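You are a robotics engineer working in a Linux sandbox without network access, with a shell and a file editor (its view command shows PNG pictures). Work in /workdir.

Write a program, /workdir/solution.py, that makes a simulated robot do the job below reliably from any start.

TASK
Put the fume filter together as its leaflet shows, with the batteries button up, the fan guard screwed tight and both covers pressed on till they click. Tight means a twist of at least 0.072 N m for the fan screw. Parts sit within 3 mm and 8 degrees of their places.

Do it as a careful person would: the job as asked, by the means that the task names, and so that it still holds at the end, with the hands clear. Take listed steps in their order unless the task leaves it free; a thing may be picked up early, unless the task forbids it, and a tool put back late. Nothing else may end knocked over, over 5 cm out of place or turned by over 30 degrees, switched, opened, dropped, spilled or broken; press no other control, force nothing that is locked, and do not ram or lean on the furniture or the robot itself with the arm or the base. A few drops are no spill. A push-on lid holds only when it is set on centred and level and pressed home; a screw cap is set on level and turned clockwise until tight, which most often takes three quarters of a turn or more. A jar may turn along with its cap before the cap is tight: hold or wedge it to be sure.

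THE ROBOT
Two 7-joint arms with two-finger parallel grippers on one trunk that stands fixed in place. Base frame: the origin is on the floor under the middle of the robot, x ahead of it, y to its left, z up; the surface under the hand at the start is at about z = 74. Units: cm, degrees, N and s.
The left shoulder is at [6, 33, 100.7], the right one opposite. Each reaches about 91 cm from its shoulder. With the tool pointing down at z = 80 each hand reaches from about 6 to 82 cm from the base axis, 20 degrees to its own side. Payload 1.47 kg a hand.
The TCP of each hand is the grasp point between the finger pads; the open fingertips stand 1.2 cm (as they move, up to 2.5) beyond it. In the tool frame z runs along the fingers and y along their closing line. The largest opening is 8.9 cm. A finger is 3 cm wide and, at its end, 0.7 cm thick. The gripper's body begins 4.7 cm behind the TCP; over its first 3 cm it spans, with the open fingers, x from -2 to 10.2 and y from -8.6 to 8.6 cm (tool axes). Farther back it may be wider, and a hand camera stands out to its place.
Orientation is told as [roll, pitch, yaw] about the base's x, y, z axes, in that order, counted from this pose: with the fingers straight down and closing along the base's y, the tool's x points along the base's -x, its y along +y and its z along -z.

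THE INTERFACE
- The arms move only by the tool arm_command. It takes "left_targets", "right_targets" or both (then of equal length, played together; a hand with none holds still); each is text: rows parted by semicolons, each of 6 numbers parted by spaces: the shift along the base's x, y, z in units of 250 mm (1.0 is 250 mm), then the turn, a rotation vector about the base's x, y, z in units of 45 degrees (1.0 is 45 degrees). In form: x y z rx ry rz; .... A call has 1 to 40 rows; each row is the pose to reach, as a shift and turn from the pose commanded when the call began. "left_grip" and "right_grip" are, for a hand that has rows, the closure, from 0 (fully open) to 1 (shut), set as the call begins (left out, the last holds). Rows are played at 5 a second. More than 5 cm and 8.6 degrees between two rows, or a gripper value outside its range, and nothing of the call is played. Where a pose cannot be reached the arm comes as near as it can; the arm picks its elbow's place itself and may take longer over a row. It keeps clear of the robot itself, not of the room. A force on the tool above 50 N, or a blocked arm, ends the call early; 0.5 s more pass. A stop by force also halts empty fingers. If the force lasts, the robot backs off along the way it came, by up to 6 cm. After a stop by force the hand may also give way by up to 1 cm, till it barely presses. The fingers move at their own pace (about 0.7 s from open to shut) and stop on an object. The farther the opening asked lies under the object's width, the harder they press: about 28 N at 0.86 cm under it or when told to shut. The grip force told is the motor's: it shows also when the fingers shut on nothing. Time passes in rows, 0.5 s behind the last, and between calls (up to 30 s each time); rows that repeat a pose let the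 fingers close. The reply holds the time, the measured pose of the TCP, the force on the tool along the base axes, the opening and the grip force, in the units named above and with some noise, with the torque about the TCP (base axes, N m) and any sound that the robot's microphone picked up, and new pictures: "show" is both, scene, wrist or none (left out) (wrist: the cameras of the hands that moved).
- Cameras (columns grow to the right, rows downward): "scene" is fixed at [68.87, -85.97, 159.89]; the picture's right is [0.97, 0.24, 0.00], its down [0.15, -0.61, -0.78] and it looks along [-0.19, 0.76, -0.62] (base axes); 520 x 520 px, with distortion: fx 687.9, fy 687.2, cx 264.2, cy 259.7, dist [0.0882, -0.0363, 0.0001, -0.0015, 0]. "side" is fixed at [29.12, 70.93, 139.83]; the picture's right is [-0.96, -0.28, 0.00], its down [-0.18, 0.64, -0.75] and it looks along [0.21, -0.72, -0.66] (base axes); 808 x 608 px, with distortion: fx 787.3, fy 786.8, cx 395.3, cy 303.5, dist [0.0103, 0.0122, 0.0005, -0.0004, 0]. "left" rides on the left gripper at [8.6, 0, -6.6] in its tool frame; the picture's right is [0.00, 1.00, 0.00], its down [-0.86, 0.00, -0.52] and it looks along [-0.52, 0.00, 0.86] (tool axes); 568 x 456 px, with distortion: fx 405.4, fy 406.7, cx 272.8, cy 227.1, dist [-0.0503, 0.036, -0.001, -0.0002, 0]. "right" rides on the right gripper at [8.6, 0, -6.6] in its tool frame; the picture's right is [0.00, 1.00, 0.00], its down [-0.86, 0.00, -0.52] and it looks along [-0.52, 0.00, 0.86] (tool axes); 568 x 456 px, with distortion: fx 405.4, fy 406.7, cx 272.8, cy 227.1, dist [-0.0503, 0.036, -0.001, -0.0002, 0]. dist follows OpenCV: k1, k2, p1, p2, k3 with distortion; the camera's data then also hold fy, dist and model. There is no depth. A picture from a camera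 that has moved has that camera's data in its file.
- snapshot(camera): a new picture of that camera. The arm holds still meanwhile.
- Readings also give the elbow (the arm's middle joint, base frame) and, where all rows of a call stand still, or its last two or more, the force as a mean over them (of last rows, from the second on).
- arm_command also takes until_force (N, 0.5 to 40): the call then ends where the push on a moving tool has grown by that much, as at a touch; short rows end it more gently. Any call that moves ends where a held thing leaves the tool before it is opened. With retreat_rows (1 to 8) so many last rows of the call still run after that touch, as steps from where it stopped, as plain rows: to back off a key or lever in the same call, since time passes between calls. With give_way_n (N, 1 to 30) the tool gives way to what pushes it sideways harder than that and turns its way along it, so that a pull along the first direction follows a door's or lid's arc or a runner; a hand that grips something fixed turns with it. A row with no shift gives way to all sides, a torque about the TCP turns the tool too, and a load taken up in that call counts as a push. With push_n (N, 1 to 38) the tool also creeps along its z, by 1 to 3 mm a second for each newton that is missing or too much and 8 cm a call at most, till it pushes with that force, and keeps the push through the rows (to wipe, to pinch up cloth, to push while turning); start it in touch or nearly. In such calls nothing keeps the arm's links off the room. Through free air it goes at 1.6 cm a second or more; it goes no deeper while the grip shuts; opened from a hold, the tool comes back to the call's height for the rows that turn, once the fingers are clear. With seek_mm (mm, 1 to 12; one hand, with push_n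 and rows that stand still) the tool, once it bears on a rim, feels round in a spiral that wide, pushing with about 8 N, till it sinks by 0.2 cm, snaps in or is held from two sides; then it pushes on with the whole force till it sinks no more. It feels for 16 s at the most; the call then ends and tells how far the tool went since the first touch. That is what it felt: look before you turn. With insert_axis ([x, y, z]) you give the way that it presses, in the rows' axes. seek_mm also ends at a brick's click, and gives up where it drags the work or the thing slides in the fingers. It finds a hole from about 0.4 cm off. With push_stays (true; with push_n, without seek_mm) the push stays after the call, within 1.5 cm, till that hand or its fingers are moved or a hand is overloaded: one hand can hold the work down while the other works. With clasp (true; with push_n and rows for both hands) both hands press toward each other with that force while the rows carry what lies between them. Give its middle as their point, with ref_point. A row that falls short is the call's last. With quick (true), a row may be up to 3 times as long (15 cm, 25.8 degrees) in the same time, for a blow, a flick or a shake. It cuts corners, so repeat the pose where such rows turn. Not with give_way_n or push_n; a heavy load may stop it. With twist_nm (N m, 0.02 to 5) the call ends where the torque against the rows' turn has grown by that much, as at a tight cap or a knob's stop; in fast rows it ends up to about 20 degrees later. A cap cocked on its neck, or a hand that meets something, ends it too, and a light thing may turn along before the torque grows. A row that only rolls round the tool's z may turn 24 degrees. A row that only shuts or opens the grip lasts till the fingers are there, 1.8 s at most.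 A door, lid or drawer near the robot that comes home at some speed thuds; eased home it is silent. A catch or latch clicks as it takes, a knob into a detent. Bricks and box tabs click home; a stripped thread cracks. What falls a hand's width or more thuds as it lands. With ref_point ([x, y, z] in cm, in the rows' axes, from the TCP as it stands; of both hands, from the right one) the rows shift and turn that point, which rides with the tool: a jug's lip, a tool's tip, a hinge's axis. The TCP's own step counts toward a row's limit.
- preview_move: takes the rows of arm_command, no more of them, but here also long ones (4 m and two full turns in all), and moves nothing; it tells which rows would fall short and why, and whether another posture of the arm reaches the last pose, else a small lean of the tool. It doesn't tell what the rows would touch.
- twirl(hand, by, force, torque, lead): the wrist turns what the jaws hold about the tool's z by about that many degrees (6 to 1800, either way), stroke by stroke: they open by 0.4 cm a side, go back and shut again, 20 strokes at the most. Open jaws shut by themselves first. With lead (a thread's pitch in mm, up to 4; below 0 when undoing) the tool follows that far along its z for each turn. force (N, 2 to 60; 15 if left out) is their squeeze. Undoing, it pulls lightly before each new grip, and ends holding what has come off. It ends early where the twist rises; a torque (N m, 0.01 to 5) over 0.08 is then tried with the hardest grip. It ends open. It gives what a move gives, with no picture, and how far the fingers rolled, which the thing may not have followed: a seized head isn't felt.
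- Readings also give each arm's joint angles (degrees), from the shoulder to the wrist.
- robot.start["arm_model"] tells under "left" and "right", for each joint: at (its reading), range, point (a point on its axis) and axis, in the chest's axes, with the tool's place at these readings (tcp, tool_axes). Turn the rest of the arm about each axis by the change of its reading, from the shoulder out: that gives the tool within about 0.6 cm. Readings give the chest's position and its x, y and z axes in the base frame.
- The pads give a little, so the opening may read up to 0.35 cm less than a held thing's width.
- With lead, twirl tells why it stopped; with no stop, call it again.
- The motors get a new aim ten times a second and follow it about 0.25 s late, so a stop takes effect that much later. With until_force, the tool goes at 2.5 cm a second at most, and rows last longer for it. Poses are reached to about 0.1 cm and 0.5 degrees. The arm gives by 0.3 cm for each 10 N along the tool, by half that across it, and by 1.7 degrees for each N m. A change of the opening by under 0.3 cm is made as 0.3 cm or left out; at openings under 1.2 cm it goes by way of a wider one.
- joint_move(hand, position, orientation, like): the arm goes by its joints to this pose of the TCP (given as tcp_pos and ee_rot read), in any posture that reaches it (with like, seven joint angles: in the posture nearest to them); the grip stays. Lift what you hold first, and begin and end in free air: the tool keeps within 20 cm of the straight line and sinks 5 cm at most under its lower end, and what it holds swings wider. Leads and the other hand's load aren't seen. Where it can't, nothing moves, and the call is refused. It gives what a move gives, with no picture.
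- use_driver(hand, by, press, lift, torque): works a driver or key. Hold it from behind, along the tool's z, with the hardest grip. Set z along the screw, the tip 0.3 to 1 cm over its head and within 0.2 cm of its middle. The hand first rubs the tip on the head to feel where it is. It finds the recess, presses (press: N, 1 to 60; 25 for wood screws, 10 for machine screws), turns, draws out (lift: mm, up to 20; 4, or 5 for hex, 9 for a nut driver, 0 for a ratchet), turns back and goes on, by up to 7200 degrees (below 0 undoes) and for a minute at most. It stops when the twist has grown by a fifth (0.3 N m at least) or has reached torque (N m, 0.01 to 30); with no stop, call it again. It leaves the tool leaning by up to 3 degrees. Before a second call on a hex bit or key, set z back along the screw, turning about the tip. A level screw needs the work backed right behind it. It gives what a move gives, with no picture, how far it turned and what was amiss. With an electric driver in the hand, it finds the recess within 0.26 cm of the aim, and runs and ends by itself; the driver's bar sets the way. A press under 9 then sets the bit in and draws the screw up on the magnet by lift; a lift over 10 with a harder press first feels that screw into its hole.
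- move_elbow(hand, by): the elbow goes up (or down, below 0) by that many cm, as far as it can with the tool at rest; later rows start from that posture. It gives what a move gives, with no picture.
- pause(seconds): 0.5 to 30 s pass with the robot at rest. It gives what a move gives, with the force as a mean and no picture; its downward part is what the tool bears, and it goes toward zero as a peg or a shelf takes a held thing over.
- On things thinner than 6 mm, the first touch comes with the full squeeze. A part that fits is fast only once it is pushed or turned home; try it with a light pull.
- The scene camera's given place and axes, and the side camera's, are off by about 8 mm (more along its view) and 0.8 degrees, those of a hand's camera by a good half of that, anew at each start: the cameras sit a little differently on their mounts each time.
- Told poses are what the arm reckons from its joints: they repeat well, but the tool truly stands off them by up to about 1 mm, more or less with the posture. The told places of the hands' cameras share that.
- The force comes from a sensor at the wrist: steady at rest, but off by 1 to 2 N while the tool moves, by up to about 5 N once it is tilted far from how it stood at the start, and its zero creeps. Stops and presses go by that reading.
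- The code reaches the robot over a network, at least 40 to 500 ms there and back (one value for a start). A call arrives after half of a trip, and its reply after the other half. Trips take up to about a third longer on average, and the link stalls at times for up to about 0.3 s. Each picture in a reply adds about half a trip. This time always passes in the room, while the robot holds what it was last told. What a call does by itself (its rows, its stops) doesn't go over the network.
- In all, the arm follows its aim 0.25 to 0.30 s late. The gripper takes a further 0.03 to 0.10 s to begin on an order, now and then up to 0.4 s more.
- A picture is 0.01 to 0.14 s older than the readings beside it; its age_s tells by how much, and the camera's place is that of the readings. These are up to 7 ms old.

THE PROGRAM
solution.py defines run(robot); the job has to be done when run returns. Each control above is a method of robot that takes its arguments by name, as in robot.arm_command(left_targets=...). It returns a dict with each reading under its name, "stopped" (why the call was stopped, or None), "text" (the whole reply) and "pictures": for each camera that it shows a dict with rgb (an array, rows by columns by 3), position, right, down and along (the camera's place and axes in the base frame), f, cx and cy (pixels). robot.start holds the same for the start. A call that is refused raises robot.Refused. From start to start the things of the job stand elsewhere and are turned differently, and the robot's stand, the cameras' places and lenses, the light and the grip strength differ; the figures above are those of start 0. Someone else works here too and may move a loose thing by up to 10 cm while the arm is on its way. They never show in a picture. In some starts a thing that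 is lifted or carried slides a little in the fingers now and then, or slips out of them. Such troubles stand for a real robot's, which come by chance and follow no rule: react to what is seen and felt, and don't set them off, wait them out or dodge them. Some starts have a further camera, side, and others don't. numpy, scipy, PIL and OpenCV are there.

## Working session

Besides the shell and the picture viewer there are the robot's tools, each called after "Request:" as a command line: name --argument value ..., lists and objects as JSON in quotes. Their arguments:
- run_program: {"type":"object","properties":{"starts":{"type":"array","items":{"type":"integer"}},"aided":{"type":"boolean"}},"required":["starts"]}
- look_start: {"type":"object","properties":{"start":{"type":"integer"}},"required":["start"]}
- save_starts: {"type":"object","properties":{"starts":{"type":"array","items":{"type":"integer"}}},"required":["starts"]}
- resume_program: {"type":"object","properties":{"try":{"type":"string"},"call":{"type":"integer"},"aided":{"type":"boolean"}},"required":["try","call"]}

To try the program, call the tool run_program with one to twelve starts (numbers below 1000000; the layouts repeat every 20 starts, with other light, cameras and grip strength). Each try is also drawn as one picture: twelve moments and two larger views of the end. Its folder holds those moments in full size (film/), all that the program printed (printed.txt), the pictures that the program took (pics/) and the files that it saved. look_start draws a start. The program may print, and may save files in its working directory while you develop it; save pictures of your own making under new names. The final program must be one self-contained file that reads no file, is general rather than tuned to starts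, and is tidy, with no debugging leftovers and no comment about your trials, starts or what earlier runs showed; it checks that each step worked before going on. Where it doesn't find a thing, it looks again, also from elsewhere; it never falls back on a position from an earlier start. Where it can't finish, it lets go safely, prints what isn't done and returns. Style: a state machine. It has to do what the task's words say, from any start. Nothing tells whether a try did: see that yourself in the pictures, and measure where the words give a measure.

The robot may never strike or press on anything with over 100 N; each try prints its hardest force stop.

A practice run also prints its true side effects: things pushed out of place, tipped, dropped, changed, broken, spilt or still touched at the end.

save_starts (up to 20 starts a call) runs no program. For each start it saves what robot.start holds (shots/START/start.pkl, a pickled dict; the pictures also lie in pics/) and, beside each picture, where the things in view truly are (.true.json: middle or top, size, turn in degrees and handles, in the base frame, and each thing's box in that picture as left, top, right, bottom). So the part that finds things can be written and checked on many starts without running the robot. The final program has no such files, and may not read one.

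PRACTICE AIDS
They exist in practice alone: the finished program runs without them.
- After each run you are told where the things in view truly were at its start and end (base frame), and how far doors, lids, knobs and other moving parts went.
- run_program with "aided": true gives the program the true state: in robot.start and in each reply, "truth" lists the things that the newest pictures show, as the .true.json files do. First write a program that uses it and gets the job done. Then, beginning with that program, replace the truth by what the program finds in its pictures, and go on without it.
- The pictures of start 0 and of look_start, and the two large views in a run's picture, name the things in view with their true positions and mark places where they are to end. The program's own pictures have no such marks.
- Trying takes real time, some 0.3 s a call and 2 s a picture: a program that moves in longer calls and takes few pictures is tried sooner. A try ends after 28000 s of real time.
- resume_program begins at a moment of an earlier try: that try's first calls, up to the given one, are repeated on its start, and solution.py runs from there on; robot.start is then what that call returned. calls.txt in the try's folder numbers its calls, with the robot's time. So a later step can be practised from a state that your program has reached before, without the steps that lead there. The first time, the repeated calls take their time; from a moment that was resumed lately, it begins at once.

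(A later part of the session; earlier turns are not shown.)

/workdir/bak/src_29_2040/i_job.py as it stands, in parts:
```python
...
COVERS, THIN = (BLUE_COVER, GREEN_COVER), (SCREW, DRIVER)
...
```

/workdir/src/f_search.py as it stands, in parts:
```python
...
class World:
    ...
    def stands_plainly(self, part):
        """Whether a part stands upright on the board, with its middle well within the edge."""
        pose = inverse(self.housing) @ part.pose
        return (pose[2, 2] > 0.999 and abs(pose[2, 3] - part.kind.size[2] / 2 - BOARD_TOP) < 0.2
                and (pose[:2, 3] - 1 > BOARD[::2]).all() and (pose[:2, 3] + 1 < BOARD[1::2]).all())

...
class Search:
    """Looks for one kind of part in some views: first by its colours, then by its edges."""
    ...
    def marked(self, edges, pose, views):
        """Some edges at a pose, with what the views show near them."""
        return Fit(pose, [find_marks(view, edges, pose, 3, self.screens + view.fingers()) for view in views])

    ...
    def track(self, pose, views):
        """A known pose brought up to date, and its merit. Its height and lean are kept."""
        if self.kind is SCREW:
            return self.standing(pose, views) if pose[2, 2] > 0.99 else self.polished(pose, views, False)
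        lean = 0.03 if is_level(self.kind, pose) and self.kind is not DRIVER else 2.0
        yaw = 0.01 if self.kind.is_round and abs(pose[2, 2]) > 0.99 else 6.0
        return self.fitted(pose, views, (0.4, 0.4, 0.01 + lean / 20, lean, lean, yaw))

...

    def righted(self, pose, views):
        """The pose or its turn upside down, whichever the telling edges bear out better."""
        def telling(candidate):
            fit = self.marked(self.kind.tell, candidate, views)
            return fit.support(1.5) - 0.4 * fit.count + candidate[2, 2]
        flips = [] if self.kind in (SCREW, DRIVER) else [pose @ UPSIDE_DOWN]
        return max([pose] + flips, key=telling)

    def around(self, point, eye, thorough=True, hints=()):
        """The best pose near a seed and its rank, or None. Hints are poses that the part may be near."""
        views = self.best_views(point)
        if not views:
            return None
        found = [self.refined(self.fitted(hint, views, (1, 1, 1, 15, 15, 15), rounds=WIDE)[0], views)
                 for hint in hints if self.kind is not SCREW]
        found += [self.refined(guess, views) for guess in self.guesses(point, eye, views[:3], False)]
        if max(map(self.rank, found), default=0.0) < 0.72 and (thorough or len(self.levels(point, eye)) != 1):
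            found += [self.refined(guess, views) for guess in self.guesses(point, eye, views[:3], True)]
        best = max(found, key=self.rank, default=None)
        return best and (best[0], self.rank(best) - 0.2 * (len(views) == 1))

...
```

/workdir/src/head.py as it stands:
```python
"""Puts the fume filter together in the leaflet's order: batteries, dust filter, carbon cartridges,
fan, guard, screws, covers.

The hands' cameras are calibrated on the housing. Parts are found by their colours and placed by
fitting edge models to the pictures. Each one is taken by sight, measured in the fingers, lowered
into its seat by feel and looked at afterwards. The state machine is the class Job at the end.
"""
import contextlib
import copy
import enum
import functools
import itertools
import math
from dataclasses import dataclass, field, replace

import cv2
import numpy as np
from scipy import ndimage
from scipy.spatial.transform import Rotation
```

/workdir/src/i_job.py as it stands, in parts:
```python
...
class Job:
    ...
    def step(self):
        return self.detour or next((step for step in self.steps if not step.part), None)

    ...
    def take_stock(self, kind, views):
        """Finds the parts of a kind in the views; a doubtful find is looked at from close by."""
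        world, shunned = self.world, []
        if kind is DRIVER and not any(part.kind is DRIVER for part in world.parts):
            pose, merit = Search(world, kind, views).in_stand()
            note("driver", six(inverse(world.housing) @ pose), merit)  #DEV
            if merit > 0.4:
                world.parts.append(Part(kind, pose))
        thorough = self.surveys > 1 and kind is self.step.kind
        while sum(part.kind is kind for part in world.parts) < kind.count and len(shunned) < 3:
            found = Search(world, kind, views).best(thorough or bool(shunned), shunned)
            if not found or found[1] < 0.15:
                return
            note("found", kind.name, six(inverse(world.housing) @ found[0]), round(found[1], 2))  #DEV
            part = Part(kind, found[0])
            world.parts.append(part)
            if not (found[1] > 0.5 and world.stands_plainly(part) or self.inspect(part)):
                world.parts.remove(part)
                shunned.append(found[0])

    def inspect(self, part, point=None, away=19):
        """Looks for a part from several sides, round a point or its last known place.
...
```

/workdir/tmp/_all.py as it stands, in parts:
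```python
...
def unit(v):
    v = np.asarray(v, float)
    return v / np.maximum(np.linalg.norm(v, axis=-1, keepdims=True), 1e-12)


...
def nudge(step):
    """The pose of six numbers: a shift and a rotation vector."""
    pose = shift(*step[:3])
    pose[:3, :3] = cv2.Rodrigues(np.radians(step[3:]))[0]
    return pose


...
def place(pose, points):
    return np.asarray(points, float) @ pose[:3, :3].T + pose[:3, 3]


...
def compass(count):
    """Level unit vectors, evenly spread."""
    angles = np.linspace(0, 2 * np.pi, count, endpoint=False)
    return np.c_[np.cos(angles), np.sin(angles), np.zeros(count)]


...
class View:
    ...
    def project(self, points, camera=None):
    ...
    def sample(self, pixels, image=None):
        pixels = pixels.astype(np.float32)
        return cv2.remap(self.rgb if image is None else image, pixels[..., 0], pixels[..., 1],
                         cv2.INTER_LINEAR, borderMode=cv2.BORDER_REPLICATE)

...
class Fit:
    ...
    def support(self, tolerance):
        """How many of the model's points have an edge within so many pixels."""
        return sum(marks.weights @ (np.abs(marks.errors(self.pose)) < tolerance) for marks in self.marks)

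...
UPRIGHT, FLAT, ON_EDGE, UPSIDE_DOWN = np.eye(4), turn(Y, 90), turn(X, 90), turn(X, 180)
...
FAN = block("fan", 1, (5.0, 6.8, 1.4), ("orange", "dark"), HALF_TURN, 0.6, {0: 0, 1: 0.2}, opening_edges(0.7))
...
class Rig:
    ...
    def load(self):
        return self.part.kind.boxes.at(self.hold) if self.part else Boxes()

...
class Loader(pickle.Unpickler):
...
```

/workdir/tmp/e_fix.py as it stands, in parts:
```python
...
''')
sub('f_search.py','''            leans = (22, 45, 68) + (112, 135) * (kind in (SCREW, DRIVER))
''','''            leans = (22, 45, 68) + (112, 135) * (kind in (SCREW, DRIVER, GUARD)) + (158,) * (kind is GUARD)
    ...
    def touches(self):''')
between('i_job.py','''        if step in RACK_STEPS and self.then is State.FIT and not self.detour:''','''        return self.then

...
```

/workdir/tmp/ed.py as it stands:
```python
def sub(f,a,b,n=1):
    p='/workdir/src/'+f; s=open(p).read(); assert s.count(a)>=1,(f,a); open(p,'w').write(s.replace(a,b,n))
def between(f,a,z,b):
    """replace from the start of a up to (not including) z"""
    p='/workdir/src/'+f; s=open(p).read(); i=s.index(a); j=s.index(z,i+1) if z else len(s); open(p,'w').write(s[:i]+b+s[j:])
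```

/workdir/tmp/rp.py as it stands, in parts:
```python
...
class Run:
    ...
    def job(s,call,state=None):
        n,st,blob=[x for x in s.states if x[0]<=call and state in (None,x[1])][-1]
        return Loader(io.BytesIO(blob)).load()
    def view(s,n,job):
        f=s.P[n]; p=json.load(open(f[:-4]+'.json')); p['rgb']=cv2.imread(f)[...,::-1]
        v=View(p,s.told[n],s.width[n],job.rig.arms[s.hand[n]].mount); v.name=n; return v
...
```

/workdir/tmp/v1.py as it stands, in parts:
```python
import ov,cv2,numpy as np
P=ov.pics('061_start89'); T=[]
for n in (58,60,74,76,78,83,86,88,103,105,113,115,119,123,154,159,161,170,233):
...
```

View /workdir/tmp/m.png

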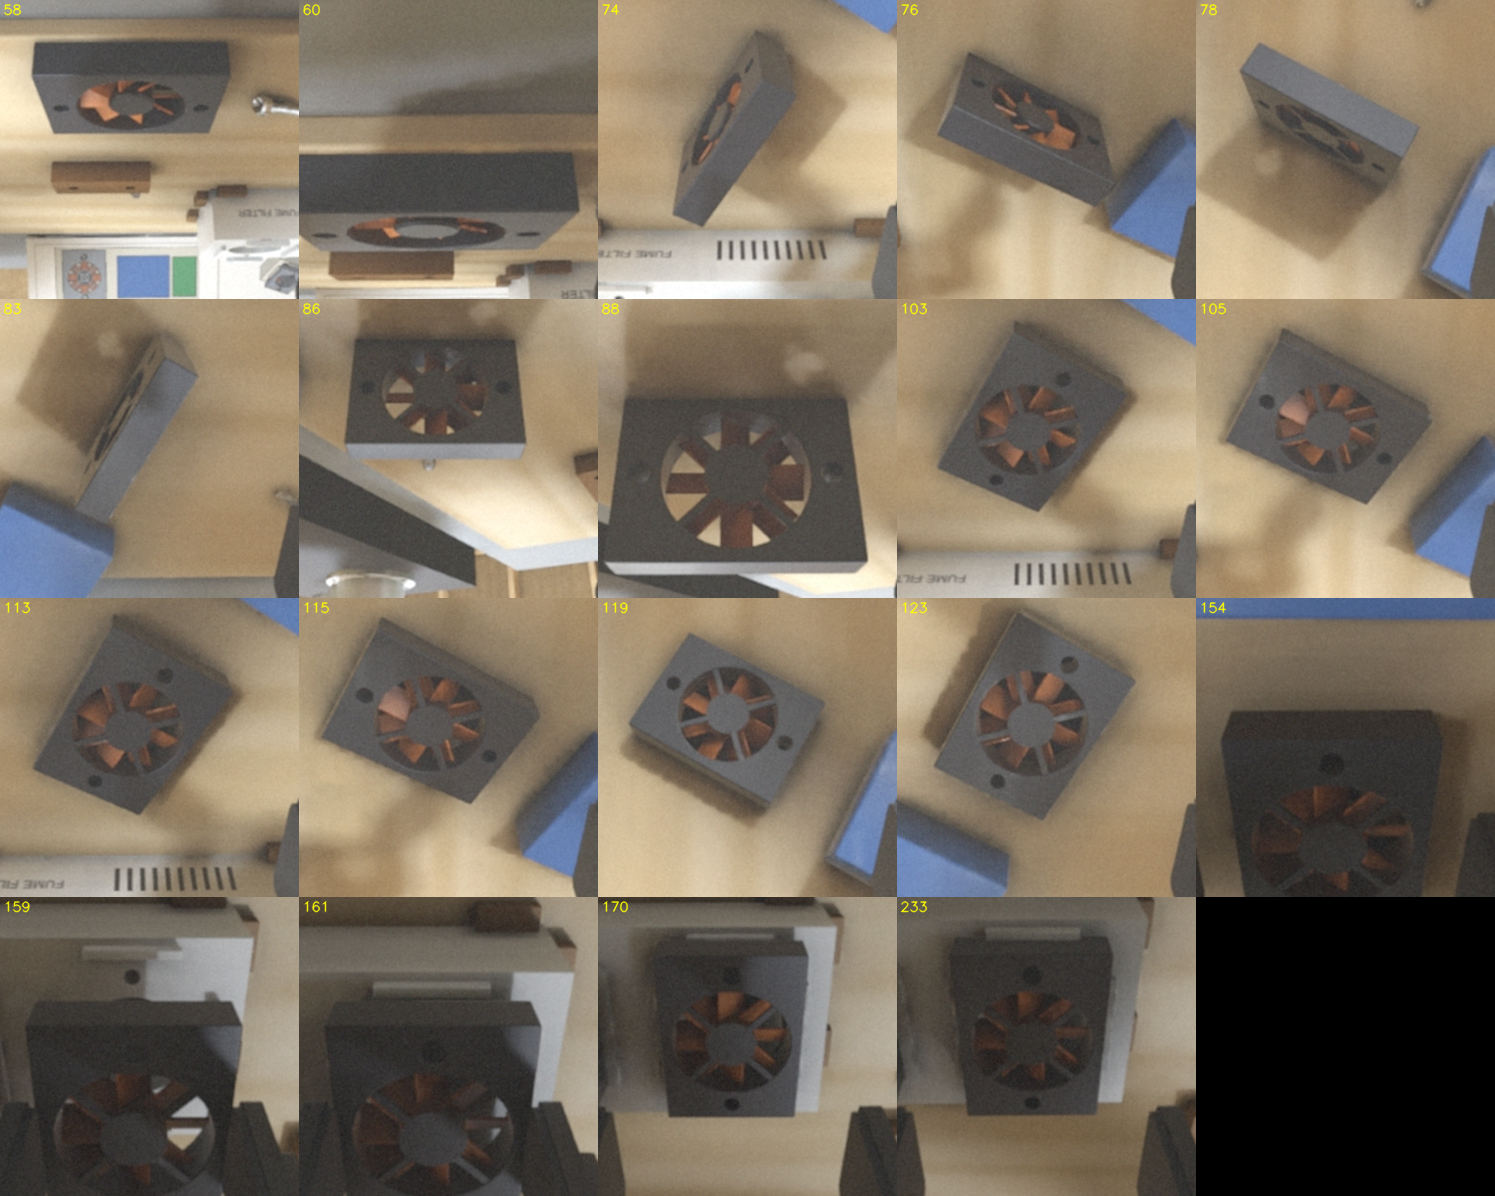

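```bash
cd /workdir/tmp; cat > e_fan.py <<'EOF'
from ed import *
between('f_search.py','    def righted(','    def around(','''    def struts(self, pose, views):
        """Above zero where the views show the underside of a fan at a pose: four struts hide its orange blades."""
        spokes = place(pose, np.multiply.outer(np.linspace(1.15, 1.85, 8), compass(32)) - FAN.size[2] / 2 * Z)
        blades = sum((view.sample(view.project(spokes), view.shades.orange * view.free).sum(0) for view in views
                      if unit(view.eye - pose[:3, 3]) @ pose[:3, 2] < -0.4), np.zeros(32))
        return 2 * blades.mean() - 5 * blades[4::8].mean()

    def righted(self, pose, views):
        """The pose or its turn upside down, whichever the telling marks bear out better."""
        def telling(candidate):
            fit = self.marked(self.kind.tell, candidate, views)
            marks = self.struts(candidate, views) if self.kind is FAN else fit.support(1.5) - 0.4 * fit.count
            return marks + candidate[2, 2]
        flips = [] if self.kind in THIN else [pose @ UPSIDE_DOWN]
        return max([pose] + flips, key=telling)

''')
sub('i_job.py','''            if not (found[1] > 0.5 and world.stands_plainly(part) or self.inspect(part)):''','''            if not (self.surveys == 1 and found[1] > 0.5 and world.stands_plainly(part) or self.inspect(part)):''')
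sub('i_job.py','''a doubtful find is looked at from close by."""''','''a doubtful or late find is looked at from close by."""''')
EOF
python3 e_fan.py; cat > fs.py <<'EOF'
from rp import *
def rep(tag,w,V,pose):
    S=Search(w,FAN,V,None); a,b=S.struts(pose,V),S.struts(pose@UPSIDE_DOWN,V)
    print(tag,[v.name for v in V],'zz',pose[2,2].round(2),'as is %.1f flipped %.1f'%(a,b),'->','KEEP' if np.allclose(S.righted(pose,V),pose) else 'FLIP')
R=Run('061_start89'); job=R.job(149); w=job.world; w.parts=[p for p in w.parts if p.kind is not FAN]
def P(v): return w.housing@nudge(np.array(v,float))
for ns,p in (((74,76,78,83),(-0.09,-12.08,-1.12,-110.5,29.54,110.46)),((103,105,108,111),(-0.09,-12.04,-2.91,0,0,150.2)),((113,115,119,123),(-0.09,-12.04,-2.91,0,0,150.2)),((183,185,187,190),(5.53,.17,1.08,0,0,.47)),((233,),(5.5,0,.7,0,0,0))):
    rep('061',w,[R.view(n,job) for n in ns],P(p))
for name in sorted(os.path.basename(os.path.dirname(f)) for f in glob.glob('/workdir/runs/05[0367]*/log.txt')):
    R=Run(name); S=[x for x in R.states if x[1] in('TAKE','CHECK')]
    for n,st,blob in S:
        j=Loader(io.BytesIO(blob)).load()
        if j.part and j.part.kind is FAN and abs(j.part.pose[2,2])>.98:
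            ns=[k for k in sorted(R.P) if k>n][:1]
            pose=j.part.pose if st=='TAKE' else j.world.housing@j.step.seat
            V=[R.view(k,j) for k in ns]; Sx=Search(j.world,FAN,V,j.part); pose,mer=Sx.track(pose,V)
            if mer>.4: print(name[4:],st[0],'%.1f'%Sx.struts(pose@UPSIDE_DOWN,V),end=' | ')
EOF
python3 fs.py
```

```text
061 [74, 76, 78, 83] zz 0.0 as is -10.5 flipped 0.0 -> FLIP
061 [103, 105, 108, 111] zz 1.0 as is 0.0 flipped 28.4 -> FLIP
061 [113, 115, 119, 123] zz 1.0 as is 0.0 flipped 28.9 -> FLIP
061 [183, 185, 187, 190] zz 1.0 as is 0.0 flipped 12.3 -> FLIP
061 [233] zz 1.0 as is 0.0 flipped 3.5 -> FLIP
start60 T -16.7 | start60 C -11.4 | start62 T -16.4 | start62 C -11.9 | start64 T -21.1 | start64 C -15.3 | start67 T -21.0 | start67 T -22.1 | start67 T -24.0 | start67 C -20.5 | start68 T -17.4 | start68 C -10.8 | start69 T -19.8 | start69 C -19.0 | start72 T -19.2 | start72 C -11.9 | start75 T -12.0 | start75 C -9.4 | start77 T -16.6 | start77 C -9.7 | start47 T -19.7 | start47 C -10.5 | start48 T -17.9 | start48 C -15.2 | start50 T -20.3 | start50 T -19.7 | start50 T -20.0 | start50 C -13.6 | start59 T -19.0 | start59 C -12.1 | start62 T -17.9 | start62 C -12.1 | start67 T -21.6 | start67 C -15.7 | start68 T -16.0 | start68 C -9.9 | start72 T -21.0 | start72 C -12.9 | start75 T -12.9 | start75 C -10.3 | start107 T -21.9 | start107 C -10.6 | start112 T -20.5 | start112 T -19.2 | start112 T -16.8 | start112 C -15.6 | start113 T -14.9 | start113 T -17.2 | start113 C -11.5 | start114 T -18.9 | start114 T -20.8 | start114 C -17.3 | start116 T -16.8 | start116 T -13.2 | start116 C -9.2 | start117 T -16.7 | start117 C -11.8 | start120 T -18.9 | start120 C -10.7 | start128 T -19.0 | start128 C -13.4 | start129 T -21.8 | start129 C -13.9 | start130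 T -21.5 | start130 C -9.9 | start131 T -16.7 | start131 T -16.1 | start131 C -10.7 | start135 T -14.3 | start135 T -20.1 | start135 C -13.6 | start138 T -18.8 | start138 T -21.0 | start138 C -14.4 | start139 T -17.1 | start139 C -12.7 | 
```

```bash
cd /workdir; ls; ls src tmp bak | head -120; wc -l src/*
```

```text
bak
pics
runs
shots
solution.py
src
start0
tmp
bak:
solution_final_1440.py
solution_final_2320.py
src_282039
src_28_1956
src_28_2215
src_28_2230
src_28_2400
src_29_0050
src_29_0100
src_29_0330
src_29_0510
src_29_0900
src_29_1015
src_29_1130
src_29_1400
src_29_1440
src_29_1600
src_29_1750
src_29_2040
src_29_2210
src_29_2320

src:
a_geometry.py
b_robot_model.py
c_vision.py
d_things.py
e_calibration.py
f_search.py
g_planning.py
h_arm.py
head.py
i_job.py

tmp:
_all.py
base.py
blk.py
build.py
c1.py
c2.py
c3.py
c4.py
c5.py
c6.py
c7.py
cal.pkl
cal2.pkl
cal8.pkl
cam.py
collect.py
crop.py
d1.py
d2.py
d3.py
d4.py
d5.py
d6.py
d7.py
dev.py
dls.py
dr.py
dv.py
dv2.py
e1.py
e2.py
e3.py
e4.py
e5.py
e_1.py
e_2.py
e_3.py
e_4.py
e_5.py
e_fan.py
e_fix.py
ed.py
ed1.py
ed2.py
exp1.py
exp_head.py
fin.py
fing.py
fit_housing.py
flip.py
flip2.py
fs.py
g3.pkl
g89.py
g_a.py
g_b.py
g_c.py
g_d.py
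g_e.py
g_f.py
g_g.py
g_h.py
g_i.py
g_j.py
g_k.py
h1.pkl
h2.pkl
h_a.py
h_b.py
h_c.py
h_d.py
h_e.py
hd.py
held.pkl
hs.py
insp.py
kin.py
lg
lg.sh
lib.py
m.png
mc.py
mc0.txt
mc1.txt
   160 src/a_geometry.py
   119 src/b_robot_model.py
   370 src/c_vision.py
   276 src/d_things.py
   119 src/e_calibration.py
   497 src/f_search.py
   349 src/g_planning.py
   326 src/h_arm.py
    20 src/head.py
   610 src/i_job.py
  2846 total
```

```bash
cd /workdir/tmp; cat build.py; cat tidy.py; cat x_exps.py; cat x_final.py
```

```text
"""build.py final | dev [run call] [extra.py]"""
import glob,sys
src='\n\n\n'.join(open(f).read().strip('\n') for f in ['/workdir/src/head.py']+sorted(glob.glob('/workdir/src/[a-z]_*.py')))+'\n\n\n'
args=sys.argv[2:]
if sys.argv[1]=='final':
    src=''.join(l for l in src.splitlines(True) if '#DEV' not in l)
else:
    src+=open('/workdir/tmp/dev.py').read()
    for f in [a for a in args if a.endswith('.py')]: src+=open(f).read()
    args=[a for a in args if not a.endswith('.py')]
    if args: src+=f'RESUME = ({args[0]!r}, {args[1]})\n'
open('/workdir/solution.py','w').write(src.rstrip()+'\n')
compile(src,'solution.py','exec'); print(len(src.splitlines()),'lines')
import ast,re,collections,builtins
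s=open('/workdir/solution.py').read(); t=ast.parse(s)
loads=collections.Counter([n.id for n in ast.walk(t) if isinstance(n,ast.Name) and isinstance(n.ctx,ast.Load)]+[n.attr for n in ast.walk(t) if isinstance(n,ast.Attribute) and isinstance(n.ctx,ast.Load)])
defs={n.name for n in ast.walk(t) if isinstance(n,(ast.FunctionDef,ast.ClassDef))}|{n.id for n in ast.walk(t) if isinstance(n,ast.Name) and isinstance(n.ctx,ast.Store)}|{n.attr for n in ast.walk(t) if isinstance(n,ast.Attribute) and isinstance(n.ctx,ast.Store)}|{a.asname or a.name for n in ast.walk(t) if isinstance(n,(ast.Import,ast.ImportFrom)) for a in n.names}
args={a.arg for n in ast.walk(t) if isinstance(n,ast.arguments) for a in n.args+n.kwonlyargs+[x for x in (n.vararg,n.kwarg) if x]}|{n.name for n in ast.walk(t) if isinstance(n,ast.ExceptHandler)}
print('unused',sorted(d for d in defs if not loads[d] and not d.startswith('__')))
print('undefined',{n.id for n in ast.walk(t) if isinstance(n,ast.Name) and isinstance(n.ctx,ast.Load)}-defs-args-set(dir(builtins)))
for f in ast.walk(t):
    if isinstance(f,ast.FunctionDef):
        st={n.id for n in ast.walk(f) if isinstance(n,ast.Name) and isinstance(n.ctx,ast.Store)}|{a.arg for a in f.args.args}
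        ld={n.id for n in ast.walk(f) if isinstance(n,ast.Name) and isinstance(n.ctx,ast.Load)}
        u=st-ld-{'_','self','cls'}
        if u: print(f.name,u)
print([l for l in s.splitlines() if re.search(r'note\(|show\(|tell\(|DEV|truth|open\(',l)])
print(len(re.findall(r'\n\n\n\n',s)))
EXPS = {439.7: ('059_start89', 6, 7, None), 373.3: ('059_start89', 5, 6, (FLAT, UPSIDE_DOWN))}

def from_final(robot, run, done):
    job = Job(robot); w = job.world
    w.housing, w.leaflet, ms = pickle.load(open(f'/workdir/tmp/off_{run}.pkl', 'rb'))
    for h in HANDS: job.rig.arms[h].mount.__dict__.update(ms[h])
    for s in job.steps[:done]:
        s.part = Part(s.kind, w.housing @ s.seat, True); w.parts.append(s.part)
    job.calibrated, job.surveys, job.state = True, 1, State.SURVEY
    job.rig.arm = min(job.rig.arms.values(), key=lambda a: distance(a.tool, w.housing))
    job.rig.rise(); job.arm.set_opening(OPEN)
    return job
def move_to_rest(job, part, rest):
    P = job.planner(part); board = raised(job.world.housing, BOARD_TOP)
    for grips in (part.kind.grips, part.kind.spares):
        T = sorted(P.takings(part.pose, grips, board @ part.kind.resting(rest), BOARD_TOP), key=lambda t: t.cost)[:20]
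        for spot in P.spots(rest):
            poses = P.turned(spot, rest)
            if abs(rest[2, 2]) < .5:
                down = P.turned(spot, UPSIDE_DOWN)
                poses = [p for p in poses if first(P.putting(t, down) for t in P.takings(p, part.kind.grips, down[0], BOARD_TOP))]
            t = cheapest(P.putting(x, poses) for x in T)
            if t:
                note('SPOIL', t.hand, t.grip.tilt, six(t.goal))
                job.part, job.transfer, job.then = part, t, State.SET_DOWN
                job.take(); job.set_down(); goal = job.world.housing @ t.goal
                if (part.pose[:3, 2] @ goal[:3, 2]) < 0: part.pose = part.pose @ UPSIDE_DOWN
                return True
    note('SPOIL none')
def run(robot):
    robot = Spy(robot); t0 = robot.start['time']
    name, done, stop, spoil = min(EXPS.items(), key=lambda e: abs(e[0] - t0))[1]
    job = from_final(robot, name, done)
    job.steps_all = job.steps
    try:
        if spoil:
            job.state = job.survey(); part = job.world.loose(job.step.kind)[0]
            for rest in spoil: move_to_rest(job, part, rest)
            note('SPOILT', CALLS[0]); job.rig.views_of(part.pose[:3, 3], 14)
            job.world.parts.remove(part); job.part = None; job.setbacks = 0; job.state = State.SURVEY
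        if stop is not None:
            old = Job.plan
            Job.plan = lambda self: State.FINISH if all(s.part for s in self.steps[:stop]) else old(self)
        job.run()
    except Exception:
        import traceback; note(traceback.format_exc()); raise
    note('END', f'cpu={time.process_time():.0f}')
MOST_SETBACKS = 10
```

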